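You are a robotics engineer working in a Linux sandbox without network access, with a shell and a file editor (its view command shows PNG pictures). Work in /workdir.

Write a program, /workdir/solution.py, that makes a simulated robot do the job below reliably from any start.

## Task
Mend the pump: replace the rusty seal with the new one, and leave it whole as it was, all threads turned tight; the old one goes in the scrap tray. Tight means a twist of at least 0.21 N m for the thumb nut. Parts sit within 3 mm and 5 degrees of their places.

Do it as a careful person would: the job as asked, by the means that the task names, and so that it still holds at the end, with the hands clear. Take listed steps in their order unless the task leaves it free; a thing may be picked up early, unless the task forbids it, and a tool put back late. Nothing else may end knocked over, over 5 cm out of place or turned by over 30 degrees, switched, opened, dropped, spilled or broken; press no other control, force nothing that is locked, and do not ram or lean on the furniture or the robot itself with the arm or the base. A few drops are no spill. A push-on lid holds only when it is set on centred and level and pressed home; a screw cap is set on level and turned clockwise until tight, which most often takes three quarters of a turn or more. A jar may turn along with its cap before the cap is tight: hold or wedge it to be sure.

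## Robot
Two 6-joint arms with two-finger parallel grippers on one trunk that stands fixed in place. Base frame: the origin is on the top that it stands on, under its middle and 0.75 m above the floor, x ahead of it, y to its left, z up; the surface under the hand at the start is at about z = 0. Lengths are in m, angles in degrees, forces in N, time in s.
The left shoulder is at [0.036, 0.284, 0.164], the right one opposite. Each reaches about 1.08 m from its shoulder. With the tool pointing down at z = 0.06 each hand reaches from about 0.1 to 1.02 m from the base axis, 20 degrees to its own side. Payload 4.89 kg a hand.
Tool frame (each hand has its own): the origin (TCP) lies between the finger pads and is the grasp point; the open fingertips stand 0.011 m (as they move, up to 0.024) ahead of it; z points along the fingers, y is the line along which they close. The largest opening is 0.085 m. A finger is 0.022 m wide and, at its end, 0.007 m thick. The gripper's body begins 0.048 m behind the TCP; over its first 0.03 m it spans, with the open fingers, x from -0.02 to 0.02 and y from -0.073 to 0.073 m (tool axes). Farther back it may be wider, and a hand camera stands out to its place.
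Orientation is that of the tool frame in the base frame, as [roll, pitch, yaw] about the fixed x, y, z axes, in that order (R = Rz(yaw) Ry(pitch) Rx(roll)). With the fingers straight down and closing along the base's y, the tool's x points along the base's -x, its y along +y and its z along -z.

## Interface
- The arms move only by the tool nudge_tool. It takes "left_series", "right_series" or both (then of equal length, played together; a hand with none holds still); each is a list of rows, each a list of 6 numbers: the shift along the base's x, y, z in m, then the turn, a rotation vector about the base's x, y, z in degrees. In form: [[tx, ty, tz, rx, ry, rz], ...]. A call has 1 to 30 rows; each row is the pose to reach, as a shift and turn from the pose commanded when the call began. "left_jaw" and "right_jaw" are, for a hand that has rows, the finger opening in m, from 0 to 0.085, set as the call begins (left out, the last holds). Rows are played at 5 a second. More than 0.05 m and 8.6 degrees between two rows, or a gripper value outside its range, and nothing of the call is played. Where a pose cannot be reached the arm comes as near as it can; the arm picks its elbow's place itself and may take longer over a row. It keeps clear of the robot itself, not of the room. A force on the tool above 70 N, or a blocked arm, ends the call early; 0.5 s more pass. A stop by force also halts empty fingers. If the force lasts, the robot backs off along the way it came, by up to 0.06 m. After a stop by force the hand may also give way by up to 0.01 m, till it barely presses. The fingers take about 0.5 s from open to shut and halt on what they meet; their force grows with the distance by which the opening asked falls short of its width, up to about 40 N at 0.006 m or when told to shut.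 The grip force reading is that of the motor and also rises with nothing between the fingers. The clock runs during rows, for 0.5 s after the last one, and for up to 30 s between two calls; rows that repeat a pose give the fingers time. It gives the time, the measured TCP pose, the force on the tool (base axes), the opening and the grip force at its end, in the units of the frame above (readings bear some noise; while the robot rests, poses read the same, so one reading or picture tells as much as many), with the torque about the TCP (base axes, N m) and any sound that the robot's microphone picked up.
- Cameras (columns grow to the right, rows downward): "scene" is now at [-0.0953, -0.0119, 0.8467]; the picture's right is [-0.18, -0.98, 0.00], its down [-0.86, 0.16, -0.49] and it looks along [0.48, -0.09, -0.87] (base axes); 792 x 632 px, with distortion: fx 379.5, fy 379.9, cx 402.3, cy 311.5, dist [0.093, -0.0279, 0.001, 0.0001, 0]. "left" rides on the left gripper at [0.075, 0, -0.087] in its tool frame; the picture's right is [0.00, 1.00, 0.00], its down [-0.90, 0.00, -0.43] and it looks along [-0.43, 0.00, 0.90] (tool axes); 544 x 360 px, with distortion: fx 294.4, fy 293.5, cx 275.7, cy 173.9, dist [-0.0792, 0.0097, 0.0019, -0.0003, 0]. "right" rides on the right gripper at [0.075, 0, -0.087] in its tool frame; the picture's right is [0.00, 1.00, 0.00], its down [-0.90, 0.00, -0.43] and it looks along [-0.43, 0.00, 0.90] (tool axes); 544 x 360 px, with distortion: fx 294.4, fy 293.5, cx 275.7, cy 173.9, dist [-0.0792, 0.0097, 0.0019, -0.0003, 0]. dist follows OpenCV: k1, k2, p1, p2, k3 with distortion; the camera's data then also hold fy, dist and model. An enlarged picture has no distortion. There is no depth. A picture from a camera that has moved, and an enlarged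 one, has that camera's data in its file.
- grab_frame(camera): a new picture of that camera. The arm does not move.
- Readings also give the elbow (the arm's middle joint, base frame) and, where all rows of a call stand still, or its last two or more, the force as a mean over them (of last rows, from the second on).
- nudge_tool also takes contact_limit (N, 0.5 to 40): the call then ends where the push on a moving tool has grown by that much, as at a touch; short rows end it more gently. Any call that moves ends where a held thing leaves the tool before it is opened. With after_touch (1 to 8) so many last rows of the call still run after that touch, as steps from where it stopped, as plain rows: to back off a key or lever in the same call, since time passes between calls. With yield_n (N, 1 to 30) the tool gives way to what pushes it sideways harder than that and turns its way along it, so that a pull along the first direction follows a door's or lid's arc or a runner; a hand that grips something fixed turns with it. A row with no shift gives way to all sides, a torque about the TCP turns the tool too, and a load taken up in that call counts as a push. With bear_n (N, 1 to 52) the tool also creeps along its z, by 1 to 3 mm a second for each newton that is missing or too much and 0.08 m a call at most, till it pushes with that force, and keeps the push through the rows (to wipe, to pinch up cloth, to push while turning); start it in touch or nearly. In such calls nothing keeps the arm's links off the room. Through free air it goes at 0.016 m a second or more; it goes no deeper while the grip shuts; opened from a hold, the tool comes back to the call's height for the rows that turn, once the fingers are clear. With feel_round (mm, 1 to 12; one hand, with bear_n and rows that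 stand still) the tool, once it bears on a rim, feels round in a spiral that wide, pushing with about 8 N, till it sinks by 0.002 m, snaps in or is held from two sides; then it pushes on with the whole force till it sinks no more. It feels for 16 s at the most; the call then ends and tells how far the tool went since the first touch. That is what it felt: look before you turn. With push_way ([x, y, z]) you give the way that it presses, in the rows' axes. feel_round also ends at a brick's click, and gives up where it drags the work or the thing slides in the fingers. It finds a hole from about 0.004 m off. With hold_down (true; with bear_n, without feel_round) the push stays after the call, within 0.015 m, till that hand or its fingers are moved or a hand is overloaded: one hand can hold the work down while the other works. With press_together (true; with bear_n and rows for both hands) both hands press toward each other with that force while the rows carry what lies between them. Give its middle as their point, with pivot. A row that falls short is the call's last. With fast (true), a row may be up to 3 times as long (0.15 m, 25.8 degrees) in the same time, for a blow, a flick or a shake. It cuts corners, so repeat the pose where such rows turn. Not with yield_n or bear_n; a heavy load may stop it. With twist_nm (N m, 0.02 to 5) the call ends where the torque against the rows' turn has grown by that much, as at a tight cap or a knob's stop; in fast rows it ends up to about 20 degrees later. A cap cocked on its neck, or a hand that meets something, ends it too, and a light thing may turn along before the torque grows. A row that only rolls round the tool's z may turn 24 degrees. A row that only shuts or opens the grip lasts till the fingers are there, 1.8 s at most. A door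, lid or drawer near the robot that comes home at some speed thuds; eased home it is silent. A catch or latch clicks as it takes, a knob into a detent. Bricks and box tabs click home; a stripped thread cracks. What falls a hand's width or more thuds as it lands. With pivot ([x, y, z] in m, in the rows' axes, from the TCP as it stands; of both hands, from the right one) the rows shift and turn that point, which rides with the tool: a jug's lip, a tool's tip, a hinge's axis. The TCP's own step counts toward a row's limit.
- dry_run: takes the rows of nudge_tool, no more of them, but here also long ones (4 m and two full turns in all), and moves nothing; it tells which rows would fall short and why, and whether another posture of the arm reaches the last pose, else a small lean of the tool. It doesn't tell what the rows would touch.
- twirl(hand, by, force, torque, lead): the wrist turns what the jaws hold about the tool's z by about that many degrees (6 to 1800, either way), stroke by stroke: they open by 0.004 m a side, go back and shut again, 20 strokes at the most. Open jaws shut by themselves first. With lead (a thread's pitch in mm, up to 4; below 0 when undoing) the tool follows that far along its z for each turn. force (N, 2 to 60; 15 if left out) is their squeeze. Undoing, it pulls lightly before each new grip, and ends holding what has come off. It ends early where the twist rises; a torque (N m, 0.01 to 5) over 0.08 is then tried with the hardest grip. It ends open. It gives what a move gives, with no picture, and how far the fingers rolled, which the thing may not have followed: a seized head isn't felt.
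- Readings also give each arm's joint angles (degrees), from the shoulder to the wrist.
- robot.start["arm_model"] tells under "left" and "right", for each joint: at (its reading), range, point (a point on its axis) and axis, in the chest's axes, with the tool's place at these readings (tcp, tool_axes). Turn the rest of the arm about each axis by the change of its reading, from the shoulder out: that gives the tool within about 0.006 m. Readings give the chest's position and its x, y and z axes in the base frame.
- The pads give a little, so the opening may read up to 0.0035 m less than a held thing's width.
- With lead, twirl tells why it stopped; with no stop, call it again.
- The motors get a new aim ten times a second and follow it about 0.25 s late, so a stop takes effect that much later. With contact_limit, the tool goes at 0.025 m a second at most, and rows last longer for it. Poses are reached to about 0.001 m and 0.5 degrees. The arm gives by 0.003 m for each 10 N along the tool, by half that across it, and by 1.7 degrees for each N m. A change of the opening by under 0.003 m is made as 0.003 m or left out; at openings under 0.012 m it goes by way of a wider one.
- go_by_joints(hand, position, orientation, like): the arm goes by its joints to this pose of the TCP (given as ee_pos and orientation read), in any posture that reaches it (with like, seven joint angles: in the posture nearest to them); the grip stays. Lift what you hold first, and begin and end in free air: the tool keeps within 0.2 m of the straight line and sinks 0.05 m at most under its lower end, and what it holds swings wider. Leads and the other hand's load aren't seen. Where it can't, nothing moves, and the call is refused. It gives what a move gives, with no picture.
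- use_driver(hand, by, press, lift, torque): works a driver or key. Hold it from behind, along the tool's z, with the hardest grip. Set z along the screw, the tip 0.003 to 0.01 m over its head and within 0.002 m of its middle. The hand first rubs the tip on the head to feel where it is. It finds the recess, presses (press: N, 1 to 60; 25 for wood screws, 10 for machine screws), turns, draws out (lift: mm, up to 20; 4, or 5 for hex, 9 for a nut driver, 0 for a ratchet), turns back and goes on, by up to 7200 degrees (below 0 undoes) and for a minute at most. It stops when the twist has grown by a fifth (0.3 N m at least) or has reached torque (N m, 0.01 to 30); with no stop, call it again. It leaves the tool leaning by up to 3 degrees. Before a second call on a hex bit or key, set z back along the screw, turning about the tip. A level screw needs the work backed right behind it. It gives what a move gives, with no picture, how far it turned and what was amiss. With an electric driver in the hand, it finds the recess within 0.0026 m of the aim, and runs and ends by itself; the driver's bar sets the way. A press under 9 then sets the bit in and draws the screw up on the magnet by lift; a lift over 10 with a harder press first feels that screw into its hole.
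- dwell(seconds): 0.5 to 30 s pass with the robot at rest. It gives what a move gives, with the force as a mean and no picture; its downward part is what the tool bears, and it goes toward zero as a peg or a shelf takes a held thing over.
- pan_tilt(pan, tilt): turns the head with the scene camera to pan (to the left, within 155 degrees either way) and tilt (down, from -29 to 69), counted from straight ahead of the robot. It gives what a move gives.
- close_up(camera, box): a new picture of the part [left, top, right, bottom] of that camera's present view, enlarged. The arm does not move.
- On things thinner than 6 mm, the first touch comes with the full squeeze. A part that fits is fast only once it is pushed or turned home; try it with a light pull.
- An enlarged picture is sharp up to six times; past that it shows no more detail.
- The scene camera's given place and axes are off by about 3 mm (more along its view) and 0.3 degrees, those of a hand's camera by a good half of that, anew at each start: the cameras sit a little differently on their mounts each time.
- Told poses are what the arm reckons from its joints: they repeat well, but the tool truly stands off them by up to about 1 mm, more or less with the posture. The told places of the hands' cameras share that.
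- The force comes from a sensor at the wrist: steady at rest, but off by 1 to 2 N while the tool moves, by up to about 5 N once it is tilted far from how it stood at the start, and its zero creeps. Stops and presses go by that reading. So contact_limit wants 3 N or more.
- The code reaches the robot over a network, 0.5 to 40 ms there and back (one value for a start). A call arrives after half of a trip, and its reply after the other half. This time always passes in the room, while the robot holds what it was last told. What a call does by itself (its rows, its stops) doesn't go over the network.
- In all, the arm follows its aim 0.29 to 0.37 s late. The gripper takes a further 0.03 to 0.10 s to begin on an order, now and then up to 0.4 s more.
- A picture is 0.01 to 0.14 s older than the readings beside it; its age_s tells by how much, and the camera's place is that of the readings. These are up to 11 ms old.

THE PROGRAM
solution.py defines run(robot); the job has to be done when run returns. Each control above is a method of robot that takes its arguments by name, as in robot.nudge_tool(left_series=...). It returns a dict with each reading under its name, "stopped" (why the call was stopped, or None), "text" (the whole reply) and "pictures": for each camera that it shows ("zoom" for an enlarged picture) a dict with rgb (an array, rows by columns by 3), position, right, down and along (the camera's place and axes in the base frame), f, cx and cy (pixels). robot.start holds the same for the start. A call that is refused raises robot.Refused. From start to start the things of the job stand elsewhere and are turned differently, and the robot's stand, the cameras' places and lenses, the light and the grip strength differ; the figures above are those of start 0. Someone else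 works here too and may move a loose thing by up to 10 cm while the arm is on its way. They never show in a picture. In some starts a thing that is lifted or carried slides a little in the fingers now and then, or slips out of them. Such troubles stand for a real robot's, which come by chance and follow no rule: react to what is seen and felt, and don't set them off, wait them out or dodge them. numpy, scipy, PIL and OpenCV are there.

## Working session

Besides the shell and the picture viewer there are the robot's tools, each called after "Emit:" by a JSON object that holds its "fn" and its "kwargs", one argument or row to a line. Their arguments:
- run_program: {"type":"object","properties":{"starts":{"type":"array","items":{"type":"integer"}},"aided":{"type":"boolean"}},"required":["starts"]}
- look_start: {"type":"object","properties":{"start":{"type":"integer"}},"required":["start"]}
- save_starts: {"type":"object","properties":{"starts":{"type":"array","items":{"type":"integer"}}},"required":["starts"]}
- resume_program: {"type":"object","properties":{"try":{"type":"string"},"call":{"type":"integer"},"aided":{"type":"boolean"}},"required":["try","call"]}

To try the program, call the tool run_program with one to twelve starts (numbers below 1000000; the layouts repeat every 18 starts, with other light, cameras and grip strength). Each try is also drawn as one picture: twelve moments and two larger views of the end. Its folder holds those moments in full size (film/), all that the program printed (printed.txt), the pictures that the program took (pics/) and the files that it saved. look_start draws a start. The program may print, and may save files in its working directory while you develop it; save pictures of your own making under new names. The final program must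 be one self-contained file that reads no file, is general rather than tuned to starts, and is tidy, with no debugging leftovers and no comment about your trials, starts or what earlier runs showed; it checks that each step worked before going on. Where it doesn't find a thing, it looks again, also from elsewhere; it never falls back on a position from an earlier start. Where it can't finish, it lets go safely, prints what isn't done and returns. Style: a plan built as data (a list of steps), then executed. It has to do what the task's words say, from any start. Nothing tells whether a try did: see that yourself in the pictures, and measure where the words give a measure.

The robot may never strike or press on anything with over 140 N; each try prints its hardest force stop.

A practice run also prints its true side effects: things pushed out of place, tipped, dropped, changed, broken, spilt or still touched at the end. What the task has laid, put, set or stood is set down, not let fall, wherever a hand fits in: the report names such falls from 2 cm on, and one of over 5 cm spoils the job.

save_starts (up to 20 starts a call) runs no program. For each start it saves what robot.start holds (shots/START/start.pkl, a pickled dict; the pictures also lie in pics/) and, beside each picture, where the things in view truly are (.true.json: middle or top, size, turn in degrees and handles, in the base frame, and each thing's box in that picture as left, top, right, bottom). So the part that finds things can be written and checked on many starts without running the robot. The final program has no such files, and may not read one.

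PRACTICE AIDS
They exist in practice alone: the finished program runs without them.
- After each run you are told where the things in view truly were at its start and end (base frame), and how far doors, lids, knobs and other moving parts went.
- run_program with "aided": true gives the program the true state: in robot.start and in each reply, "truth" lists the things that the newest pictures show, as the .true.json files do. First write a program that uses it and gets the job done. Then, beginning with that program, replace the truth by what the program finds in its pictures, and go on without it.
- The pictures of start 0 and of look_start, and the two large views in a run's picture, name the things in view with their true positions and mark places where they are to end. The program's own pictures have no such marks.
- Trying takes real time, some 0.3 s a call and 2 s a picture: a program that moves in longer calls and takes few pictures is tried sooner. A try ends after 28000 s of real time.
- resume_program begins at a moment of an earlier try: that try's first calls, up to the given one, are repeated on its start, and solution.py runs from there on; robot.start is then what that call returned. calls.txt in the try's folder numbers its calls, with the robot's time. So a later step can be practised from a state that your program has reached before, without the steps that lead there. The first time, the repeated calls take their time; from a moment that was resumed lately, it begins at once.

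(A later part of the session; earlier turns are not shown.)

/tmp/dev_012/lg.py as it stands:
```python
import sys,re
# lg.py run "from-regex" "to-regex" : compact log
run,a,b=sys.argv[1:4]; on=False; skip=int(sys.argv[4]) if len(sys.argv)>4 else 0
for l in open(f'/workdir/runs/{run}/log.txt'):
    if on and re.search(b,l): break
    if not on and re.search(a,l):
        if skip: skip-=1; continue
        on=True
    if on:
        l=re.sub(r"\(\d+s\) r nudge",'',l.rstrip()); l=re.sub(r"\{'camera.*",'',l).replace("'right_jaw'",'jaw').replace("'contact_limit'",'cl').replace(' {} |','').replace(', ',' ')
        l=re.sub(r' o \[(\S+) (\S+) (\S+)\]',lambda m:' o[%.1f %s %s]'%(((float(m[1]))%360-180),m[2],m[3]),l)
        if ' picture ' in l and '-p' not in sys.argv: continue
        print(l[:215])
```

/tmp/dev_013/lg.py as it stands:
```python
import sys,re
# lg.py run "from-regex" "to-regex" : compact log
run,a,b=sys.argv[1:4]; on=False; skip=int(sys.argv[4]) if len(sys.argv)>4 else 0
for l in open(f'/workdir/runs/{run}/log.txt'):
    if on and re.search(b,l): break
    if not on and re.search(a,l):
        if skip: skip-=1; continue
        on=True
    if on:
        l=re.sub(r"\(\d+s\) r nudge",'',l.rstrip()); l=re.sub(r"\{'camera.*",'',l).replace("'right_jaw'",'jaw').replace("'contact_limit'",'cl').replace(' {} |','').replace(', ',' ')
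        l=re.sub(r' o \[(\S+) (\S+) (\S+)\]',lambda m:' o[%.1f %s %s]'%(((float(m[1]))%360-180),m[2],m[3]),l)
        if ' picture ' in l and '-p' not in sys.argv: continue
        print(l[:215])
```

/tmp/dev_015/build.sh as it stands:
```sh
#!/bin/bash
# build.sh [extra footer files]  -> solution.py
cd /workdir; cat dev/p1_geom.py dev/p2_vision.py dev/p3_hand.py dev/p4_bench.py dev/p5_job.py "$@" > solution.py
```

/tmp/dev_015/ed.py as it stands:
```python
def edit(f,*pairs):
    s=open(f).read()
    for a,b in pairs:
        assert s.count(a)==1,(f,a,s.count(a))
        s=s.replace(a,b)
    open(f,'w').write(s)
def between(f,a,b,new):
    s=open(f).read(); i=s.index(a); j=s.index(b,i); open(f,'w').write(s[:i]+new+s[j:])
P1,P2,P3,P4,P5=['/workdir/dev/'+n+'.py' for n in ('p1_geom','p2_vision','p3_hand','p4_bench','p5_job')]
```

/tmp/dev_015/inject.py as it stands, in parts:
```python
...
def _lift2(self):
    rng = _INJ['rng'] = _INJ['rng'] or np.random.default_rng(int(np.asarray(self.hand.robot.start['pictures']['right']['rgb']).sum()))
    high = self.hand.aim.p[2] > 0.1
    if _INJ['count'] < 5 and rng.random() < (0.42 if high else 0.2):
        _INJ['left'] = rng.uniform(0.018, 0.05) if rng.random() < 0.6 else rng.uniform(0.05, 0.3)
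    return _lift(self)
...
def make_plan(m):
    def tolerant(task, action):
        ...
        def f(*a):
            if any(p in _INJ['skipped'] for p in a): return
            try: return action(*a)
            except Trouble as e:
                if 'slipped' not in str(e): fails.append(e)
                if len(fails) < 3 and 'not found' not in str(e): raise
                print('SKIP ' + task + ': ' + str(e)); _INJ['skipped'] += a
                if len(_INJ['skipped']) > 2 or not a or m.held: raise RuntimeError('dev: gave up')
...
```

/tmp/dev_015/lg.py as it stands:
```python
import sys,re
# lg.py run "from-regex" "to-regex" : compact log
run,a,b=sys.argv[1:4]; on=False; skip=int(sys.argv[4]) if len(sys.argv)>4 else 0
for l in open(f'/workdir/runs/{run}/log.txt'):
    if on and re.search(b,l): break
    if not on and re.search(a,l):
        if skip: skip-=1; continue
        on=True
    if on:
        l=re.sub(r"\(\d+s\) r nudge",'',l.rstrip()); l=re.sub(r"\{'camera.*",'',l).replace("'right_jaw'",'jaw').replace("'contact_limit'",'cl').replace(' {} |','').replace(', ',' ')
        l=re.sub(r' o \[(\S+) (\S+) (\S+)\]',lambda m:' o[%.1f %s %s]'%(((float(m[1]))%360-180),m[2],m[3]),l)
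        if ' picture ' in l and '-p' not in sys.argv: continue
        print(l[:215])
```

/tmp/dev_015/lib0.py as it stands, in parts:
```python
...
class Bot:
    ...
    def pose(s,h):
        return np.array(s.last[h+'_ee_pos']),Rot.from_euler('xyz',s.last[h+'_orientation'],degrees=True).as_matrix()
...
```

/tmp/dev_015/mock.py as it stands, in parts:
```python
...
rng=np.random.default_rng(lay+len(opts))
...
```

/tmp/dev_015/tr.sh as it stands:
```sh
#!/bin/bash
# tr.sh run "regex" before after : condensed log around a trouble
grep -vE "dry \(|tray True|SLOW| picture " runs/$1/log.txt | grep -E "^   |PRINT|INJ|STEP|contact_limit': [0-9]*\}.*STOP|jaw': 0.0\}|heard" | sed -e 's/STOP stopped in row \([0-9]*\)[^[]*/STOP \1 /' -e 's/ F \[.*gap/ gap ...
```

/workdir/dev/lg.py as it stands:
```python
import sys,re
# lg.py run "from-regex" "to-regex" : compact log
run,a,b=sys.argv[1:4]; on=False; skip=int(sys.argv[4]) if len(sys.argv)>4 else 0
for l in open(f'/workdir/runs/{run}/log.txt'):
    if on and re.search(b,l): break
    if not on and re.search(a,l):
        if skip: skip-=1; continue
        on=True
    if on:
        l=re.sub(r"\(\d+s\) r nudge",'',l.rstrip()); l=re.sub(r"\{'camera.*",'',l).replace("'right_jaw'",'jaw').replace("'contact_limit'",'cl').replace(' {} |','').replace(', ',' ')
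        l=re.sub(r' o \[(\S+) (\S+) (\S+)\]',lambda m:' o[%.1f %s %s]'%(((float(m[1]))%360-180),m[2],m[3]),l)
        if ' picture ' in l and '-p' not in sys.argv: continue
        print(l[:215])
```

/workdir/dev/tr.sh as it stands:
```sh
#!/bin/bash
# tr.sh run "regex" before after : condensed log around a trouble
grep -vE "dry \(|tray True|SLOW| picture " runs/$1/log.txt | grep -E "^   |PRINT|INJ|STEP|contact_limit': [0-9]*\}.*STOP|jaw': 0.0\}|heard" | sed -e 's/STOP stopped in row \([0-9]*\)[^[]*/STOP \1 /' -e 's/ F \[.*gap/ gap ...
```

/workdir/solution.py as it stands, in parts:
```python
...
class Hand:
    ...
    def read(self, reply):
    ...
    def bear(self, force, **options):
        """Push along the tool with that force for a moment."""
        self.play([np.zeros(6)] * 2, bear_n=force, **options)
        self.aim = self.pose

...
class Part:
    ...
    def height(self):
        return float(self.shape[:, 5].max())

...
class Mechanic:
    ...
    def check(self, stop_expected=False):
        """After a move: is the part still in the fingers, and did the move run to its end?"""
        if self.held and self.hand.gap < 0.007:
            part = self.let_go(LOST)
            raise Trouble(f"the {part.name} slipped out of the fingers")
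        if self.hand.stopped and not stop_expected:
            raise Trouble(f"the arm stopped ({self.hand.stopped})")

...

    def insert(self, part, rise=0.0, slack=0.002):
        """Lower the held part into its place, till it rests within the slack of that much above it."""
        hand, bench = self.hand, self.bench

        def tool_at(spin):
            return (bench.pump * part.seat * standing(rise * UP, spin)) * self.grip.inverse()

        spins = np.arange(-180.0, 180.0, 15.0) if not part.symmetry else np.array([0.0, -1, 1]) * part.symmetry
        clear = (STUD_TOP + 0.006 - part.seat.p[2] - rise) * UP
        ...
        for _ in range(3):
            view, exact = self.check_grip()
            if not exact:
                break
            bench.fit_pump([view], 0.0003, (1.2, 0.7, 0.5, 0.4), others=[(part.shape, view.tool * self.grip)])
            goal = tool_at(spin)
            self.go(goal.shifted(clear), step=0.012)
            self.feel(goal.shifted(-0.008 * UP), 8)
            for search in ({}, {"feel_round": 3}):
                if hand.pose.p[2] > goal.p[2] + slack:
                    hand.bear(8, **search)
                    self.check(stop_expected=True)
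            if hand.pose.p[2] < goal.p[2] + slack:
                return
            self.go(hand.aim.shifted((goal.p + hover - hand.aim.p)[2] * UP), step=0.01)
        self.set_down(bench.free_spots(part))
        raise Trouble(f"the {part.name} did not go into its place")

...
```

```bash
cd /workdir; for k in 300 301 311; do echo "== $k"; dev/tr.sh 016_start$k "PRINT .*slipped" 3 14 2 | cut -c1-140; done
```

```text
== 300
   cf impeller True [194.9 100.7 137.0] t 0.0 y 0.0 share 0.75 n 203 col 0.98 
   grasped impeller [0.1 0.3 33.8] t 180.0
   chose [338.2 -234.3 33.8] y 180 lean 0 dry 68
PRINT take out the impeller: the impeller slipped out of the fingers
   pump True [194.8 100.4] y 0.00 share 0.58 worst 0.58 n 1892 views 2 
STEP take out the impeller
   sightings impeller [[218.3 54.9 168.0] [218.3 66.9 134.0] [194.3 96.9 134.0]]
   chose [180.7 54.9 271.4] y 180 lean 20 dry 82
   chose [237.1 22.3 271.4] y -60 lean 20 dry 85
   chose [221.6 92.4 271.4] y 85 lean 20 dry 88
   cf impeller True [215.4 53.6 153.6] t 0.4 y 5.0 share 0.68 n 795 col 0.99 
   chose [215.6 53.5 187.8] y -180 lean 0 dry 91
   cf impeller True [215.5 53.5 153.6] t 0.4 y 4.8 share 0.75 n 271 col 1.00 
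   cf impeller True [215.5 53.5 153.6] t 0.4 y 4.5 share 0.71 n 259 col 1.00 
   cf impeller True [215.7 53.5 153.6] t 0.4 y 4.5 share 0.67 n 228 col 1.00 
  #388 t=565 n=1 {jaw: 0.0} | p [0.2159 0.0527 0.1878] o [179.5 -0.5 179.3] gap 0.0241 39.7 q6 56.5
   cf impeller True [215.6 53.3 153.6] t 0.4 y 4.7 share 0.64 n 224 col 1.00 
   grasped impeller [0.1 0.3 34.3] t 179.7
--
   grasped nut 1 [0.3 0.4 26.6] t 179.8
   chose [256.4 100.9 195.1] y 28 lean 0 dry 170
  #669 t=875 n=20 {} | p [0.3171 -0.0041 0.2581] o [-179.7 0.0 -81.2] gap 0.0 24.8 q6 -56.3 STOP 13 ['heard: thud']
PRINT screw nut 1 tight: the nut 1 slipped out of the fingers
   pump True [194.7 100.9] y -0.10 share 0.75 worst 0.72 n 1866 views 2 
STEP screw nut 1 tight
   sightings nut 1 [[323.5 -14.5 10.0]]
   chose [285.9 -14.5 113.4] y 180 lean 20 dry 184
   chose [342.3 -47.1 113.4] y -60 lean 20 dry 187
   chose [323.5 -14.5 120.0] y 60 lean 0 dry 190
   cf nut 1 True [323.0 -15.4 0.0] t 0.0 y -124.5 share 0.78 n 308 col 1.00 
   chose [323.0 -15.4 27.0] y -165 lean 0 dry 193
   cf nut 1 True [323.0 -15.2 0.0] t 0.0 y -124.5 share 0.87 n 107 col 0.99 
   cf nut 1 True [323.4 -15.4 0.0] t 0.0 y -124.5 share 0.87 n 104 col 1.00 
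   cf nut 1 True [323.3 -15.8 0.0] t 0.0 y -124.5 share 0.85 n 100 col 1.00 
  #728 t=942 n=1 {jaw: 0.0} | p [0.3234 -0.0154 0.0273] o [179.9 0.0 -164.9] gap 0.0281 39.6 q6 25.7
   cf nut 1 True [323.1 -15.3 0.0] t 0.0 y -124.5 share 0.80 n 100 col 0.99 
   grasped nut 1 [0.3 0.2 27.2] t 179.9
== 301
  #132 t=238 n=16 {jaw: 0.0} | p [0.1637 0.2039 0.1959] o [-180.0 0.0 56.4] gap 0.028 41.1 q6 -168.0
   chose [322.0 -146.0 27.0] y 180 lean 0 dry 29
  #140 t=252 n=11 {} | p [0.3084 -0.1158 0.2735] o [179.8 -0.1 -158.3] gap 0.0 32.5 q6 9.0 STOP 8 ['heard: thud']
PRINT unscrew nut 2: the nut 2 slipped out of the fingers
   pump True [194.5 149.8] y 0.09 share 0.76 worst 0.75 n 1879 views 2 
STEP unscrew nut 2
   sightings nut 2 [[299.5 -98.5 10.0] [425.5 -629.5 10.0] [332.5 -554.5 10.0]]
   chose [261.9 -98.5 113.4] y 180 lean 20 dry 43
   chose [318.3 -131.1 113.4] y -60 lean 20 dry 46
   chose [318.3 -65.9 113.4] y 60 lean 20 dry 49
   cf nut 2 True [300.4 -97.1 0.0] t 0.0 y 145.4 share 0.61 n 304 col 1.00 
   chose [300.4 -97.1 27.0] y 180 lean 0 dry 52
   cf nut 2 True [300.8 -96.8 0.0] t 0.0 y 145.4 share 0.83 n 107 col 1.00 
   cf nut 2 True [300.8 -97.0 0.0] t 0.0 y 145.4 share 0.86 n 103 col 1.00 
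   cf nut 2 True [300.5 -96.9 0.0] t 0.0 y 145.4 share 0.84 n 100 col 1.00 
  #195 t=314 n=1 {jaw: 0.0} | p [0.3009 -0.0969 0.0273] o [-179.7 0.1 -179.8] gap 0.026 40.7 q6 33.8
   cf nut 2 True [300.6 -96.9 0.0] t 0.0 y 145.4 share 0.81 n 81 col 0.97 
   grasped nut 2 [0.6 -0.1 27.3] t 179.6
== 311
  #71 t=125 n=16 {jaw: 0.0} | p [0.2564 0.0997 0.1951] o [-179.9 0.3 43.6] gap 0.028 40.6 q6 -168.4
  #77 t=138 n=16 {jaw: 0.0} | p [0.2564 0.1 0.1964] o [179.8 0.2 43.7] gap 0.026 40.7 q6 -168.3
  #80 t=142 n=10 {cl: 15} | p [0.2562 0.0998 0.2306] o [179.8 0.2 43.6] gap 0.0 33.2 q6 -168.2 STOP 7 
PRINT unscrew nut 1: the nut 1 slipped out of the fingers
   pump True [194.7 99.8] y 0.07 share 0.75 worst 0.74 n 1785 views 2 
STEP unscrew nut 1
   sightings nut 1 [[257.2 99.3 186.0] [260.2 81.3 150.0] [287.5 30.5 10.0]]
   chose [219.6 99.3 289.4] y 180 lean 20 dry 34
   chose [276.0 66.8 289.4] y -60 lean 20 dry 37
   chose [257.2 99.3 296.0] y 35 lean 0 dry 40
   cf nut 1 True [256.8 100.1 168.7] t 1.3 y -0.1 share 0.79 n 303 col 0.92 
   cf nut 1 True [256.9 99.6 168.7] t 1.3 y 0.1 share 0.82 n 100 col 0.96 
   cf nut 1 True [256.9 99.6 168.7] t 1.3 y 0.3 share 0.83 n 100 col 0.95 
   cf nut 1 True [257.0 99.8 168.7] t 1.3 y 0.5 share 0.81 n 100 col 0.95 
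  #136 t=211 n=16 {jaw: 0.0} | p [0.2566 0.1 0.1965] o [-179.9 -0.2 43.6] gap 0.026 41.1 q6 -168.2
  #139 t=216 n=11 {cl: 15} | p [0.257 0.0992 0.2486] o [-180.0 -0.2 43.4] gap 0.0 23.4 q6 -168.1 STOP 11 
PRINT unscrew nut 1: the nut 1 slipped out of the fingers
   pump True [194.7 100.0] y 0.11 share 0.74 worst 0.73 n 1787 views 2 
STEP unscrew nut 1
   sightings nut 1 [[257.2 99.5 186.0] [260.2 81.5 150.0] [284.5 27.5 10.0]]
   chose [219.5 99.5 289.4] y 180 lean 20 dry 56
   chose [276.0 66.9 289.4] y -60 lean 20 dry 59
   chose [257.2 99.5 296.0] y 35 lean 0 dry 62
   cf nut 1 True [256.8 99.7 168.9] t 1.3 y 0.2 share 0.73 n 303 col 0.93 
   cf nut 1 True [257.0 99.4 168.9] t 1.3 y 0.4 share 0.75 n 100 col 0.96 
   cf nut 1 True [257.1 99.9 168.9] t 1.3 y 0.5 share 0.76 n 100 col 0.96 
   cf nut 1 True [257.1 99.9 168.9] t 1.3 y 0.8 share 0.77 n 100 col 0.96 
  #195 t=286 n=16 {jaw: 0.0} | p [0.2569 0.1003 0.1968] o [179.8 0.0 43.4] gap 0.026 40.3 q6 -168.0
  #201 t=298 n=16 {jaw: 0.0} | p [0.2569 0.1001 0.198] o [179.9 0.2 43.2] gap 0.026 40.8 q6 -167.9
  #207 t=310 n=16 {jaw: 0.0} | p [0.257 0.1001 0.1992] o [179.9 0.1 43.5] gap 0.026 40.6 q6 -168.1
  #213 t=323 n=16 {jaw: 0.0} | p [0.257 0.1001 0.2003] o [179.9 0.1 43.6] gap 0.0256 40.4 q6 -168.2
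```

```bash
cd /workdir; grep -E "^  #(7[5-9]|80|13[5-9]|19[4-9]|2[0-3][0-9]) " runs/016_start311/log.txt | sed -E "s/\([0-9]+s\) r nudge//; s/ o \[[^]]*\]//; s/, / /g" | cut -c1-150; echo; python dev/lg.py 016_start307 "STEP.*screw nut 1 tight" "PRINT" | grep -v "dry (" | cut -c1-250 | tail -22
```

```text
  #75 t=130 n=1 {'right_jaw': 0.0363} | p [0.2566 0.0999 0.1955] F [0.1 0.2 0.3] T [0.0 0.02 0.01] gap 0.0368 0.1 q6 -168.2
  #76 t=133 n=16 {} | p [0.2566 0.0996 0.1951] F [0.0 -0.1 0.4] T [0.02 0.0 0.0] gap 0.0368 0.1 q6 168.2
  #77 t=138 n=16 {'right_jaw': 0.0} | p [0.2564 0.1 0.1964] F [0.0 -0.1 -0.2] T [0.04 0.02 0.01] gap 0.026 40.7 q6 -168.3
  #78 t=138 n=2 {} | p [0.2565 0.1 0.1963] F [0.1 -0.3 0.0] T [0.06 0.04 0.01] gap 0.026 40.3 q6 -168.2
  #79 t=140 n=3 {} | p [0.2565 0.1002 0.1991] F [0.5 -0.5 -0.5] T [0.1 0.09 -0.01] gap 0.026 40.5 q6 -168.1
  #80 t=142 n=10 {'contact_limit': 15} | p [0.2562 0.0998 0.2306] F [0.4 -0.4 -0.3] T [0.06 0.07 -0.01] gap 0.0 33.2 q6 -168.2 STOP stopped in row 7 (
  #135 picture 25 close_up {'camera': 'right' 'box': [177 161 373 291]}
  #136 t=211 n=16 {'right_jaw': 0.0} | p [0.2566 0.1 0.1965] F [-0.8 2.0 0.2] T [0.1 0.07 -0.02] gap 0.026 41.1 q6 -168.2
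  #137 t=212 n=2 {} | p [0.2566 0.1 0.1965] F [-0.9 1.7 0.3] T [0.13 0.08 -0.03] gap 0.026 40.9 q6 -168.3
  #138 t=214 n=3 {} | p [0.2571 0.0996 0.1994] F [-1.1 -0.1 -0.2] T [0.01 -0.04 -0.02] gap 0.026 41.0 q6 -168.1
  #139 t=216 n=11 {'contact_limit': 15} | p [0.257 0.0992 0.2486] F [0.2 -0.4 0.1] T [0.07 0.05 0.02] gap 0.0 23.4 q6 -168.1 STOP stopped in row 11 (r
  #194 picture 37 close_up {'camera': 'right' 'box': [177 161 373 290]}
  #195 t=286 n=16 {'right_jaw': 0.0} | p [0.2569 0.1003 0.1968] F [0.0 0.5 -0.6] T [0.08 0.01 -0.02] gap 0.026 40.3 q6 -168.0
  #196 t=287 n=2 {} | p [0.2569 0.1003 0.1968] F [-0.2 0.4 -0.9] T [0.05 0.01 0.02] gap 0.026 40.3 q6 -167.9
  #197 t=289 n=3 {} | p [0.2569 0.1003 0.1968] F [0.0 0.8 -7.9] T [0.02 -0.05 -0.01] gap 0.026 40.7 q6 -167.8
  #198 t=289 n=1 {} | p [0.2569 0.1003 0.1968] F [-0.6 -0.6 0.1] T [-0.01 -0.01 -0.02] gap 0.026 41.0 q6 -167.8
  #199 t=290 n=1 {'right_jaw': 0.0363} | p [0.2569 0.1003 0.1968] F [-0.2 -0.2 0.3] T [0.04 0.0 0.01] gap 0.036 0.1 q6 -167.8
  #200 t=294 n=16 {} | p [0.2571 0.1003 0.1972] F [0.1 0.4 0.4] T [-0.04 0.01 -0.01] gap 0.036 0.1 q6 168.2
  #201 t=298 n=16 {'right_jaw': 0.0} | p [0.2569 0.1001 0.198] F [0.6 -0.3 -0.8] T [0.05 0.11 -0.02] gap 0.026 40.8 q6 -167.9
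  #202 t=299 n=2 {} | p [0.257 0.1001 0.198] F [0.4 -0.2 0.5] T [0.02 0.08 0.03] gap 0.026 41.2 q6 -167.8
  #203 t=301 n=3 {} | p [0.2569 0.1001 0.1981] F [0.8 0.5 -8.8] T [0.06 0.07 0.02] gap 0.026 40.6 q6 -167.8
  #204 t=302 n=1 {} | p [0.2569 0.1001 0.198] F [0.1 -1.1 -0.9] T [0.02 0.13 0.02] gap 0.026 41.0 q6 -167.8
  #205 t=303 n=1 {'right_jaw': 0.0363} | p [0.257 0.1001 0.1981] F [0.5 -0.1 0.2] T [0.03 0.08 0.02] gap 0.036 0.1 q6 -167.8
  #206 t=306 n=16 {} | p [0.257 0.0999 0.1982] F [0.3 -0.3 0.3] T [0.05 0.04 0.01] gap 0.036 0.1 q6 168.1
  #207 t=310 n=16 {'right_jaw': 0.0} | p [0.257 0.1001 0.1992] F [0.1 -0.4 -1.3] T [0.03 0.04 -0.03] gap 0.026 40.6 q6 -168.1
  #208 t=312 n=2 {} | p [0.257 0.1001 0.1992] F [-0.2 -0.3 -1.6] T [0.0 0.03 0.01] gap 0.026 41.1 q6 -168.1
  #209 t=313 n=3 {} | p [0.257 0.1001 0.1992] F [0.3 0.5 -8.3] T [0.0 0.0 0.0] gap 0.026 40.5 q6 -168.0
  #210 t=314 n=1 {} | p [0.257 0.1001 0.1992] F [-0.5 -1.1 -0.3] T [0.0 0.02 -0.03] gap 0.026 40.8 q6 -168.0
  #211 t=315 n=1 {'right_jaw': 0.0363} | p [0.257 0.1001 0.1992] F [0.2 -0.1 0.4] T [0.0 0.03 -0.01] gap 0.036 0.1 q6 -168.0
  #212 t=319 n=16 {} | p [0.2572 0.1001 0.199] F [-0.1 -0.4 0.1] T [0.05 -0.02 -0.03] gap 0.036 0.1 q6 168.2
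  #213 t=323 n=16 {'right_jaw': 0.0} | p [0.257 0.1001 0.2003] F [0.3 -2.0 0.5] T [-0.07 0.04 -0.01] gap 0.0256 40.4 q6 -168.2
  #214 t=324 n=2 {} | p [0.257 0.1001 0.2003] F [0.4 -0.3 0.6] T [-0.02 0.05 0.05] gap 0.0256 40.6 q6 -168.1
  #215 t=325 n=3 {} | p [0.257 0.1003 0.2031] F [-0.1 -0.2 -0.1] T [0.03 0.0 0.0] gap 0.0256 40.5 q6 -168.1
  #216 t=328 n=11 {'contact_limit': 15} | p [0.2569 0.1001 0.2528] F [0.6 0.2 -0.7] T [-0.03 0.07 -0.02] gap 0.0256 41.6 q6 -168.1
  #219 t=333 n=21 {} | p [0.3388 -0.0438 0.2531] F [-0.4 0.3 -0.6] T [-0.04 -0.05 -0.01] gap 0.0256 41.2 q6 -25.6
  #220 t=335 n=9 {} | p [0.3699 -0.0982 0.253] F [-0.2 0.0 -0.2] T [0.01 0.0 0.0] gap 0.0256 40.1 q6 28.6
  #221 t=337 n=6 {} | p [0.3695 -0.0978 0.0768] F [-0.1 -0.2 0.1] T [0.03 -0.04 0.01] gap 0.0256 40.6 q6 28.5
  #222 picture 38 close_up {'camera': 'right' 'box': [38 45 513 360]}
  #223 t=339 n=7 {'contact_limit': 5} | p [0.37 -0.0977 0.0427] F [-0.3 -0.1 0.0] T [-0.01 -0.04 0.01] gap 0.0256 40.6 q6 28.5
  #224 t=341 n=11 {'contact_limit': 4} | p [0.3698 -0.0975 0.0318] F [0.0 -0.5 0.9] T [0.08 -0.01 0.0] gap 0.0256 40.7 q6 28.5 STOP stopped in row 8 (
  #225 t=342 n=1 {'right_jaw': 0.0413} | p [0.3698 -0.0975 0.0318] F [0.0 -0.5 0.4] T [0.08 0.01 0.01] gap 0.0412 0.2 q6 28.5
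  #226 t=344 n=5 {} | p [0.3696 -0.0976 0.092] F [-0.3 -0.5 0.3] T [0.06 -0.07 -0.01] gap 0.0412 0.0 q6 28.5
  #227 picture 39 close_up {'camera': 'right' 'box': [194 112 357 220]}
  #230 t=346 n=5 {} | p [0.3699 -0.0982 0.2251] F [-0.1 -0.1 0.2] T [0.03 -0.03 -0.03] gap 0.0412 0.0 q6 28.5
  #231 t=349 n=11 {} | p [0.1943 0.1002 0.2247] F [-0.2 -0.6 0.2] T [0.09 -0.02 -0.02] gap 0.0412 0.0 q6 -3.9
  #232 t=350 n=1 {'right_jaw': 0.085} | p [0.1944 0.1001 0.2247] F [-0.3 -0.3 0.2] T [0.04 -0.04 -0.03] gap 0.0848 0.0 q6 -3.9
  #233 picture 40 close_up {'camera': 'right' 'box': [77 48 471 309]}
  #236 t=355 n=18 {} | p [0.1953 0.1 0.2245] F [0.0 0.3 0.3] T [-0.06 0.01 -0.01] gap 0.0848 0.3 q6 125.8
  #237 picture 41 close_up {'camera': 'right' 'box': [77 48 472 309]}
  #239 t=357 n=3 {} | p [0.1949 0.0997 0.2884] F [-0.2 0.1 0.3] T [-0.01 -0.03 -0.03] gap 0.0848 0.2 q6 125.8

  #609 t=807 n=1 {jaw: 0.0} | p [0.3706 -0.0975 0.0267] o[0.1 0.1 180.0] F [0.1 0.3 0.3] T [0.01 -0.01 -0.02] gap 0.026 39.2 q6 28.7
   confirm nut 1 True [370.3 -97.6 0.0] tilt 0.0 yaw 140.1 share 0.83 n 80 col 0.98
   grasped nut 1 [0.5 0.2 27.1] tilt 179.8
  #611 t=810 n=10 {cl: 15} | p [0.3699 -0.0977 0.0768] o[0.1 0.1 180.0] F [-0.2 0.2 -0.9] T [-0.01 -0.03 -0.02] gap 0.026 38.6 q6 28.7
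   chose [257.3 49.9 195.6] yaw 25 lean 0 dry 150
  #614 t=812 n=6 p [0.3695 -0.0981 0.2589] o[0.1 0.1 180.0] F [0.0 0.5 -1.1] T [-0.08 0.0 -0.01] gap 0.026 38.9 q6 28.7
  #615 t=817 n=20 p [0.2834 0.0163 0.2586] o[-0.3 0.1 -22.0] F [0.1 0.4 -0.3] T [-0.05 0.0 -0.02] gap 0.026 38.4 q6 -110.9
  #616 t=819 n=7 p [0.2573 0.05 0.2588] o[-0.1 0.1 24.9] F [0.1 0.2 -0.4] T [-0.03 -0.01 -0.02] gap 0.026 38.7 q6 -152.9
  #617 t=820 n=2 p [0.2575 0.0501 0.2339] o[-0.1 0.1 24.8] F [-0.2 0.4 0.0] T [-0.07 -0.04 0.0] gap 0.026 39.1 q6 -152.8
   grip nut 1  [0.4 0.0 27.1] tilt 179.8 steady 0.92 slid 0.95 n 80 slid at [0.2 0.0 27.4] world [257.8 50.6 206.7]
   pump True [195.7 50.5] yaw -0.18 share 0.61 worst 0.61 n 609 views 1
  #619 t=821 n=3 p [0.2575 0.0502 0.2115] o[-0.1 0.1 24.8] F [-0.3 0.5 -0.2] T [-0.08 -0.05 0.0] gap 0.026 39.3 q6 -152.8
  #620 t=823 n=12 {cl: 8} | p [0.257 0.0498 0.2039] o[-0.1 0.1 24.8] F [0.1 -0.2 -0.9] T [0.02 0.01 0.0] gap 0.026 38.7 q6 -152.8 STOP stopped in row 7 (right hand): the force on the tool changed by as much as was a
  #621 t=824 n=2 {'bear_n': 8} | p [0.2571 0.0496 0.1992] o[-0.1 0.3 24.8] F [-3.0 -0.6 0.9] T [-0.03 0.01 0.01] gap 0.026 38.9 q6 -152.9
  #622 t=841 n=2 {'bear_n': 8 'feel_round': 3} | p [0.258 0.0448 0.1946] o[-0.1 -0.5 23.1] F [3.9 7.8 10.4] T [-0.06 -0.01 -0.01] gap 0.0257 38.8 q6 -151.4
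  #623 t=843 n=1 {jaw: 0.0413} | p [0.258 0.0449 0.1946] o[-0.1 -0.5 23.1] F [-0.1 0.5 0.0] T [-0.08 -0.02 -0.01] gap 0.0418 0.0 q6 -151.4
  #624 t=844 n=5 p [0.2561 0.0414 0.2494] o[-0.1 -0.5 23.1] F [-0.2 0.3 -0.4] T [-0.04 -0.04 -0.02] gap 0.0418 0.0 q6 -151.5
  #626 t=846 n=3 p [0.2558 0.0411 0.2915] o[-0.1 -0.5 23.1] F [0.0 0.3 -0.1] T [-0.05 0.0 0.0] gap 0.0418 0.1 q6 -151.5
  #627 t=847 n=4 p [0.2574 0.049 0.292] o[-0.1 0.3 40.0] F [0.3 0.0 -0.1] T [-0.02 0.03 -0.02] gap 0.0418 0.1 q6 -168.2
  #628 t=848 n=2 {jaw: 0.0413} | p [0.2577 0.049 0.293] o[-0.1 0.3 40.0] F [0.1 0.2 0.2] T [-0.05 0.0 -0.02] gap 0.0418 0.1 q6 -168.1
   confirm nut 1 False [258.6 48.6 168.5] tilt 0.0 yaw -0.2 share 0.13 n 102 col 0.83
  #630 t=849 n=2 p [0.258 0.0497 0.2941] o[-0.1 0.3 40.0] F [0.0 0.2 -0.2] T [-0.04 -0.02 -0.02] gap 0.0418 0.1 q6 -168.1
```

```bash
cd /workdir; rm -rf /tmp/dev_016; cp -r dev /tmp/dev_016; cat > /tmp/e3.py <<'E'
exec(open('/workdir/dev/ed.py').read())
edit(P5,('''            for search in ({}, {"feel_round": 3}):
                if hand.pose.p[2] > goal.p[2] + slack:
                    hand.bear(8, **search)
                    self.check(stop_expected=True)
            if hand.pose.p[2] < goal.p[2] + slack:
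                return
''','''            if self.sinks(goal.p[2] + slack) or self.sinks(goal.p[2] + slack, feel_round=3):
                return
'''),
('''    def insert(self, part''','''    def sinks(self, height, **search):
        """Bear on the held part for as long as it gives way; says whether the tool has come down to that height."""
        hand, before = self.hand, np.inf
        while height < hand.pose.p[2] < before - 0.001:
            before = hand.pose.p[2]
            hand.bear(8, **search)
            self.check(stop_expected=True)
            search = {}
        return hand.pose.p[2] <= height

    def insert(self, part'''))
edit('/workdir/dev/inject.py',
("(0.42 if high else 0.2)","(0.36 if high else 0.24)"),
("rng.uniform(0.018, 0.05) if rng.random() < 0.6 else rng.uniform(0.05, 0.3)","rng.uniform(0.018, 0.05) if rng.random() < 0.3 else rng.uniform(0.05, 0.3) if high else rng.uniform(0.2, 0.48)"),
("len(fails) < 3","len(fails) < 4"))
E
python /tmp/e3.py; python dev/mock.py 11 2>&1 | tail -3; dev/build.sh dev/harness.py dev/trace.py dev/inject.py; python -m py_compile solution.py
```

```text
The pump is mended.
sim 1005 s, real 43 s, 149 pictures unused {}
rusty seal [-148.6, -264.5, -121.0] False | new seal [0.0, -0.1, 0.0] False | impeller [-0.1, -0.0, 0.0] False | shaft cap [0.0, -0.0, 0.0] True | diffuser [-0.0, 0.0, 0.0] False | cover [-0.1, 0.0, 0.0] False | nut 1 [-0.1, 0.0, 0.0] True | nut 2 [-0.1, 0.1, 0.0] True | nut 3 [-0.1, -0.0, 0.0] True
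```

Emit:
{"fn": "run_program", "kwargs": {
  "starts": [396,398,399,401,404,405,406,407,409,410,411,412],
  "aided": true
}}

```text
start 396: the program ran to its end; ended at 1893 s after 1391 calls; force stops 0; side effects: none; picture: runs/017_start396/film.png
truly, at the start (base frame, m): new seal middle [0.097, -0.118, 0.006], turned -12.0 degrees; pump cover middle [0.154, 0.1, 0.176], turned -90.0 degrees; shaft cap middle [0.145, 0.1, 0.165], turned -90.0 degrees; thumb nut middle [0.207, 0.1, 0.169], turned -90.0 degrees; thumb nut middle [0.114, 0.154, 0.169], turned -90.0 degrees; thumb nut middle [0.114, 0.046, 0.169], turned -90.0 degrees; pump scrap top [0.155, -0.23, 0.004], turned -90.0 degrees; spares box middle [0.505, -0.34, 0.035], turned -96.0 degrees; leaflet middle [0.357, 0.308, 0.133], turned -88.0 degrees
truly, at the end (base frame, m): impeller middle [0.21, -0.004, 0.01], turned -109.0 degrees; diffuser plate middle [0.329, -0.019, 0.011], turned -149.0 degrees; pump cover middle [0.154, 0.1, 0.176], turned -90.0 degrees; shaft cap middle [0.145, 0.1, 0.165], turned 112.0 degrees; thumb nut middle [0.207, 0.1, 0.169], turned 90.0 degrees; thumb nut middle [0.114, 0.153, 0.169], turned 117.0 degrees; thumb nut middle [0.114, 0.046, 0.169], turned 61.0 degrees; rusty seal middle [0.16, -0.232, 0.01], turned -70.0 degrees; pump scrap top [0.155, -0.23, 0.004], turned -90.0 degrees; spares box middle [0.505, -0.34, 0.035], turned -96.0 degrees
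take out the diffuser: the fingers cannot get at the diffuser
SKIP take out the diffuser: the fingers cannot get at the diffuser
take out the impeller: something is in the way of the impeller
fit the impeller: the fingers cannot get at the impeller
SKIP fit the impeller: the fingers cannot get at the impeller
press on the shaft cap: the shaft cap is not where it was
The pump is mended.

start 398: the program ran to its end; ended at 1618 s after 1217 calls; force stops 0; side effects: none; picture: runs/017_start398/film.png
truly, at the start (base frame, m): new seal middle [0.087, 0.171, 0.006], turned -123.0 degrees; pump cover middle [0.204, 0.1, 0.176], turned -90.0 degrees; thumb nut middle [0.257, 0.1, 0.169], turned -90.0 degrees; thumb nut middle [0.164, 0.154, 0.169], turned -90.0 degrees; thumb nut middle [0.164, 0.046, 0.169], turned -90.0 degrees; pump scrap top [0.167, -0.083, 0.004], turned -123.0 degrees; leaflet middle [0.422, 0.36, 0.133], turned -94.0 degrees; spare pump motor middle [0.196, 0.089, 0.09], turned -90.0 degrees
truly, at the end (base frame, m): pump cover middle [0.205, 0.1, 0.176], turned -90.0 degrees; thumb nut middle [0.257, 0.1, 0.169], turned 92.0 degrees; thumb nut middle [0.164, 0.154, 0.169], turned 114.0 degrees; thumb nut middle [0.05, 0.041, 0.013], turned -54.0 degrees; rusty seal middle [0.171, -0.082, 0.01], turned -89.0 degrees; pump scrap top [0.167, -0.083, 0.004], turned -123.0 degrees
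fit the new seal: the arm stopped (stopped in row 3 (right hand): the held thing left the 
screw nut 1 tight: the nut 1 did not go into its place
screw nut 3 tight: the fingers cannot get at the nut 3
SKIP screw nut 3 tight: the fingers cannot get at the nut 3
The pump is mended.

start 399: the program ran to its end; ended at 1782 s after 1314 calls; force stops 0; side effects: pump diffuser was dropped, not set down; pump nut1 was dropped, not set down; pump impeller was dropped, not set down; pump cover was dropped, not set down; picture: runs/017_start399/film.png
truly, at the start (base frame, m): new seal middle [0.344, 0.208, 0.006], turned 106.0 degrees; diffuser plate middle [0.195, 0.15, 0.158], turned -90.0 degrees; pump cover middle [0.204, 0.15, 0.176], turned -90.0 degrees; shaft cap middle [0.195, 0.15, 0.165], turned -90.0 degrees; thumb nut middle [0.257, 0.15, 0.169], turned -90.0 degrees; thumb nut middle [0.164, 0.204, 0.169], turned -90.0 degrees; thumb nut middle [0.164, 0.096, 0.169], turned -90.0 degrees; pump scrap top [0.089, -0.119, 0.004], turned 14.0 degrees; spare pump motor middle [0.196, 0.139, 0.09], turned -90.0 degrees; leaflet middle [0.5, 0.313, 0.133], turned -89.0 degrees
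truly, at the end (base frame, m): 
take out the impeller: the fingers cannot get at the impeller
SKIP take out the impeller: the fingers cannot get at the impeller
screw nut 3 tight: the nut 3 is not where it was
The pump is mended.

start 401: the program ran to its end; ended at 1760 s after 1323 calls; force stops 0; side effects: none; picture: runs/017_start401/film.png
truly, at the start (base frame, m): new seal middle [0.031, -0.206, 0.006], turned -1.0 degrees; diffuser plate middle [0.195, 0.1, 0.158], turned -90.0 degrees; pump cover middle [0.204, 0.1, 0.176], turned -90.0 degrees; shaft cap middle [0.195, 0.1, 0.165], turned -90.0 degrees; thumb nut middle [0.257, 0.1, 0.169], turned -90.0 degrees; thumb nut middle [0.164, 0.154, 0.169], turned -90.0 degrees; thumb nut middle [0.164, 0.046, 0.169], turned -90.0 degrees; pump scrap top [0.215, -0.095, 0.004], turned -32.0 degrees; leaflet middle [0.467, 0.293, 0.133], turned -88.0 degrees
truly, at the end (base frame, m): impeller middle [0.082, 0.001, 0.01], turned -95.0 degrees; diffuser plate middle [0.195, 0.1, 0.158], turned -98.0 degrees; pump cover middle [0.205, 0.099, 0.176], turned -90.0 degrees; shaft cap middle [0.195, 0.1, 0.165], turned -90.0 degrees; thumb nut middle [0.257, 0.1, 0.169], turned 94.0 degrees; thumb nut middle [0.164, 0.153, 0.169], turned 105.0 degrees; thumb nut middle [0.164, 0.046, 0.169], turned 95.0 degrees; rusty seal middle [0.218, -0.098, 0.01], turned -78.0 degrees; pump scrap top [0.216, -0.097, 0.004], turned -32.0 degrees
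take out the impeller: the fingers cannot get at the impeller
SKIP take out the impeller: the fingers cannot get at the impeller
The pump is mended.

start 404: the program ran to its end; ended at 2085 s after 1660 calls; force stops 0; side effects: pump seal old was dropped, not set down; picture: runs/017_start404/film.png
truly, at the start (base frame, m): new seal middle [0.209, -0.073, 0.006], turned 122.0 degrees; pump cover middle [0.204, 0.1, 0.176], turned -90.0 degrees; shaft cap middle [0.195, 0.1, 0.165], turned -90.0 degrees; thumb nut middle [0.257, 0.1, 0.169], turned -90.0 degrees; thumb nut middle [0.164, 0.154, 0.169], turned -90.0 degrees; thumb nut middle [0.164, 0.046, 0.169], turned -90.0 degrees; pump scrap top [0.205, -0.23, 0.004], turned -90.0 degrees; leaflet middle [0.393, 0.45, 0.133], turned -80.0 degrees; spares box middle [0.555, -0.34, 0.035], turned -96.0 degrees
truly, at the end (base frame, m): new seal middle [0.458, -0.186, 0.006], turned 158.0 degrees; diffuser plate middle [0.196, 0.1, 0.158], turned -90.0 degrees; pump cover middle [0.204, 0.1, 0.176], turned -90.0 degrees; shaft cap middle [0.195, 0.1, 0.165], turned -90.0 degrees; thumb nut middle [0.257, 0.1, 0.169], turned 84.0 degrees; thumb nut middle [0.164, 0.154, 0.169], turned 114.0 degrees; thumb nut middle [0.164, 0.046, 0.169], turned 97.0 degrees; pump scrap top [0.205, -0.23, 0.004], turned -90.0 degrees; scrap tray middle [0.205, -0.23, 0.014], turned -90.0 degrees
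SKIP put the rusty seal in the scrap tray: the rusty seal was not found
fit the new seal: the new seal did not go into its place
SKIP fit the new seal: the new seal did not go into its place
The pump is mended.

start 405: the program ran to its end; ended at 1583 s after 1159 calls; force stops 0; side effects: none; picture: runs/017_start405/film.png
truly, at the start (base frame, m): new seal middle [0.079, -0.116, 0.006], turned -50.0 degrees; diffuser plate middle [0.195, 0.1, 0.158], turned -90.0 degrees; pump cover middle [0.204, 0.1, 0.176], turned -90.0 degrees; shaft cap middle [0.195, 0.1, 0.165], turned -90.0 degrees; thumb nut middle [0.257, 0.1, 0.169], turned -90.0 degrees; thumb nut middle [0.164, 0.154, 0.169], turned -90.0 degrees; thumb nut middle [0.164, 0.046, 0.169], turned -90.0 degrees; pump scrap top [0.205, -0.23, 0.004], turned -90.0 degrees; leaflet middle [0.526, 0.34, 0.133], turned -89.0 degrees
truly, at the end (base frame, m): impeller middle [0.196, 0.1, 0.147], turned -90.0 degrees; diffuser plate middle [0.237, -0.131, 0.011], turned 12.0 degrees; pump cover middle [0.205, 0.1, 0.176], turned -90.0 degrees; shaft cap middle [0.195, 0.1, 0.165], turned -90.0 degrees; thumb nut middle [0.257, 0.099, 0.169], turned 92.0 degrees; thumb nut middle [0.164, 0.153, 0.169], turned 114.0 degrees; thumb nut middle [0.164, 0.046, 0.169], turned 94.0 degrees; rusty seal middle [0.222, -0.23, 0.01], turned -104.0 degrees; pump scrap top [0.205, -0.231, 0.004], turned -90.0 degrees; scrap tray middle [0.205, -0.231, 0.014], turned -90.0 degrees
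take out the diffuser: the fingers cannot get at the diffuser
SKIP take out the diffuser: the fingers cannot get at the diffuser
fit the new seal: something is in the way of the new seal
The pump is mended.

start 406: the program ran to its end; ended at 1965 s after 1497 calls; force stops 0; side effects: pump nut2 was dropped, not set down; pump nut0 was dropped, not set down; pump nut1 was dropped, not set down; picture: runs/017_start406/film.png
truly, at the start (base frame, m): new seal middle [0.211, -0.228, 0.006], turned -67.0 degrees; pump cover middle [0.204, 0.1, 0.176], turned -90.0 degrees; thumb nut middle [0.257, 0.1, 0.169], turned -90.0 degrees; thumb nut middle [0.164, 0.154, 0.169], turned -90.0 degrees; thumb nut middle [0.164, 0.046, 0.169], turned -90.0 degrees; leaflet middle [0.482, 0.39, 0.133], turned -90.0 degrees; spares box middle [0.555, -0.34, 0.035], turned -96.0 degrees
truly, at the end (base frame, m): diffuser plate middle [0.195, 0.1, 0.158], turned -90.0 degrees; pump cover middle [0.204, 0.101, 0.176], turned -90.0 degrees; shaft cap middle [0.195, 0.1, 0.165], turned -90.0 degrees; thumb nut middle [0.257, 0.1, 0.169], turned 107.0 degrees; thumb nut middle [0.164, 0.154, 0.169], turned 103.0 degrees; thumb nut middle [0.164, 0.046, 0.169], turned 171.0 degrees; rusty seal middle [0.198, -0.129, 0.01], turned -78.0 degrees; pump scrap top [0.196, -0.131, 0.004], turned 165.0 degrees
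unscrew nut 3: the nut 3 is not where it was
screw nut 1 tight: the nut 1 did not go into its place
screw nut 2 tight: the nut 2 did not go into its place
The pump is mended.

start 407: the program ran to its end; ended at 1824 s after 1408 calls; force stops 0; side effects: none; picture: runs/017_start407/film.png
truly, at the start (base frame, m): new seal middle [0.385, 0.012, 0.006], turned 63.0 degrees; pump cover middle [0.154, 0.05, 0.176], turned -90.0 degrees; thumb nut middle [0.207, 0.05, 0.169], turned -90.0 degrees; thumb nut middle [0.114, 0.104, 0.169], turned -90.0 degrees; thumb nut middle [0.114, -0.004, 0.169], turned -90.0 degrees; pump scrap top [0.003, -0.227, 0.004], turned 42.0 degrees; spares box middle [0.505, -0.39, 0.035], turned -96.0 degrees; leaflet middle [0.375, 0.328, 0.133], turned -91.0 degrees
truly, at the end (base frame, m): new seal middle [0.164, 0.044, 0.131], turned 101.0 degrees; diffuser plate middle [0.145, 0.05, 0.158], turned -74.0 degrees; pump cover middle [0.155, 0.05, 0.176], turned -90.0 degrees; shaft cap middle [0.145, 0.05, 0.165], turned -93.0 degrees; thumb nut middle [0.207, 0.05, 0.169], turned 94.0 degrees; thumb nut middle [0.114, 0.104, 0.169], turned 116.0 degrees; thumb nut middle [0.114, -0.004, 0.169], turned 72.0 degrees; rusty seal middle [0.004, -0.226, 0.01], turned -110.0 degrees; pump scrap top [0.003, -0.227, 0.004], turned 42.0 degrees
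SKIP fit the new seal: the new seal was not found
The pump is mended.

start 409: the program ran to its end; ended at 1443 s after 1080 calls; force stops 0; side effects: none; picture: runs/017_start409/film.png
truly, at the start (base frame, m): new seal middle [0.327, -0.037, 0.006], turned -18.0 degrees; pump cover middle [0.204, 0.15, 0.176], turned -90.0 degrees; thumb nut middle [0.257, 0.15, 0.169], turned -90.0 degrees; thumb nut middle [0.164, 0.204, 0.169], turned -90.0 degrees; thumb nut middle [0.164, 0.096, 0.169], turned -90.0 degrees; pump scrap top [0.205, -0.18, 0.004], turned -90.0 degrees; leaflet middle [0.39, 0.486, 0.133], turned -87.0 degrees
truly, at the end (base frame, m): new seal middle [0.195, 0.15, 0.131], turned -19.0 degrees; impeller middle [0.237, 0.021, 0.01], turned 170.0 degrees; diffuser plate middle [0.196, 0.15, 0.158], turned -90.0 degrees; pump cover middle [0.205, 0.15, 0.176], turned -90.0 degrees; shaft cap middle [0.195, 0.15, 0.165], turned -90.0 degrees; thumb nut middle [0.257, 0.15, 0.169], turned 96.0 degrees; thumb nut middle [0.164, 0.203, 0.169], turned 149.0 degrees; thumb nut middle [0.164, 0.096, 0.169], turned 64.0 degrees; rusty seal middle [0.209, -0.182, 0.01], turned -90.0 degrees; pump scrap top [0.205, -0.18, 0.004], turned -90.0 degrees; scrap tray middle [0.205, -0.18, 0.014], turned -90.0 degrees
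take out the impeller: the fingers cannot get at the impeller
SKIP take out the impeller: the fingers cannot get at the impeller
The pump is mended.

start 410: the program ran to its end; ended at 1681 s after 1229 calls; force stops 0; side effects: none; picture: runs/017_start410/film.png
truly, at the start (base frame, m): new seal middle [-0.002, -0.194, 0.006], turned -136.0 degrees; pump cover middle [0.154, 0.0, 0.176], turned -90.0 degrees; thumb nut middle [0.207, 0.0, 0.169], turned -90.0 degrees; thumb nut middle [0.114, 0.054, 0.169], turned -90.0 degrees; thumb nut middle [0.114, -0.054, 0.169], turned -90.0 degrees; pump scrap top [0.205, -0.174, 0.004], turned 66.0 degrees; spares box middle [0.505, -0.44, 0.035], turned -96.0 degrees
truly, at the end (base frame, m): diffuser plate middle [0.146, 0.0, 0.158], turned -89.0 degrees; pump cover middle [0.139, 0.007, 0.176], turned 42.0 degrees; shaft cap middle [0.145, 0.0, 0.165], turned -90.0 degrees; thumb nut middle [0.207, 0.0, 0.169], turned 1.0 degrees; thumb nut middle [0.114, 0.054, 0.169], turned 79.0 degrees; thumb nut middle [0.114, -0.054, 0.169], turned 61.0 degrees; rusty seal middle [0.191, -0.21, 0.01], turned -90.0 degrees; pump scrap top [0.19, -0.21, 0.004], turned 50.0 degrees
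screw nut 1 tight: the nut 1 is not where it was
screw nut 2 tight: the nut 2 is not where it was
The pump is mended.

start 411: the program ran to its end; ended at 1868 s after 1460 calls; force stops 0; side effects: pump nut0 was dropped, not set down; pump nut2 was dropped, not set down; pump nut1 was dropped, not set down; pump impeller was dropped, not set down; picture: runs/017_start411/film.png
truly, at the start (base frame, m): new seal middle [0.216, -0.006, 0.006], turned 140.0 degrees; diffuser plate middle [0.195, 0.15, 0.158], turned -90.0 degrees; pump cover middle [0.204, 0.15, 0.176], turned -90.0 degrees; shaft cap middle [0.195, 0.15, 0.165], turned -90.0 degrees; thumb nut middle [0.257, 0.15, 0.169], turned -90.0 degrees; thumb nut middle [0.164, 0.204, 0.169], turned -90.0 degrees; thumb nut middle [0.164, 0.096, 0.169], turned -90.0 degrees; pump scrap top [0.077, -0.146, 0.004], turned -166.0 degrees; leaflet middle [0.427, 0.461, 0.133], turned -73.0 degrees
truly, at the end (base frame, m): new seal middle [0.195, 0.149, 0.131], turned 140.0 degrees; diffuser plate middle [0.196, 0.149, 0.158], turned -90.0 degrees; pump cover middle [0.204, 0.15, 0.176], turned -90.0 degrees; shaft cap middle [0.195, 0.15, 0.165], turned -42.0 degrees; thumb nut middle [0.257, 0.15, 0.169], turned 140.0 degrees; thumb nut middle [0.164, 0.204, 0.169], turned 14.0 degrees; thumb nut middle [0.164, 0.096, 0.169], turned 122.0 degrees; rusty seal middle [0.079, -0.146, 0.01], turned -90.0 degrees; pump scrap top [0.077, -0.146, 0.004], turned -166.0 degrees
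press on the shaft cap: the shaft cap is not where it was
The pump is mended.

start 412: the program ran to its end; ended at 1853 s after 1384 calls; force stops 0; side effects: none; picture: runs/017_start412/film.png
truly, at the start (base frame, m): new seal middle [0.072, 0.093, 0.006], turned 169.0 degrees; pump cover middle [0.204, 0.05, 0.176], turned -90.0 degrees; thumb nut middle [0.164, 0.104, 0.169], turned -90.0 degrees; thumb nut middle [0.164, -0.004, 0.169], turned -90.0 degrees; pump scrap top [0.205, -0.28, 0.004], turned -90.0 degrees; leaflet middle [0.423, 0.215, 0.133], turned -92.0 degrees; spares box middle [0.555, -0.39, 0.035], turned -96.0 degrees
truly, at the end (base frame, m): 
take off the cover: the fingers cannot get at the cover
SKIP take off the cover: the fingers cannot get at the cover
take out the diffuser: something is in the way of the diffuser
screw nut 3 tight: the nut 3 is not where it was
SKIP screw nut 3 tight: the nut 3 is not where it was
The pump is mended.
```

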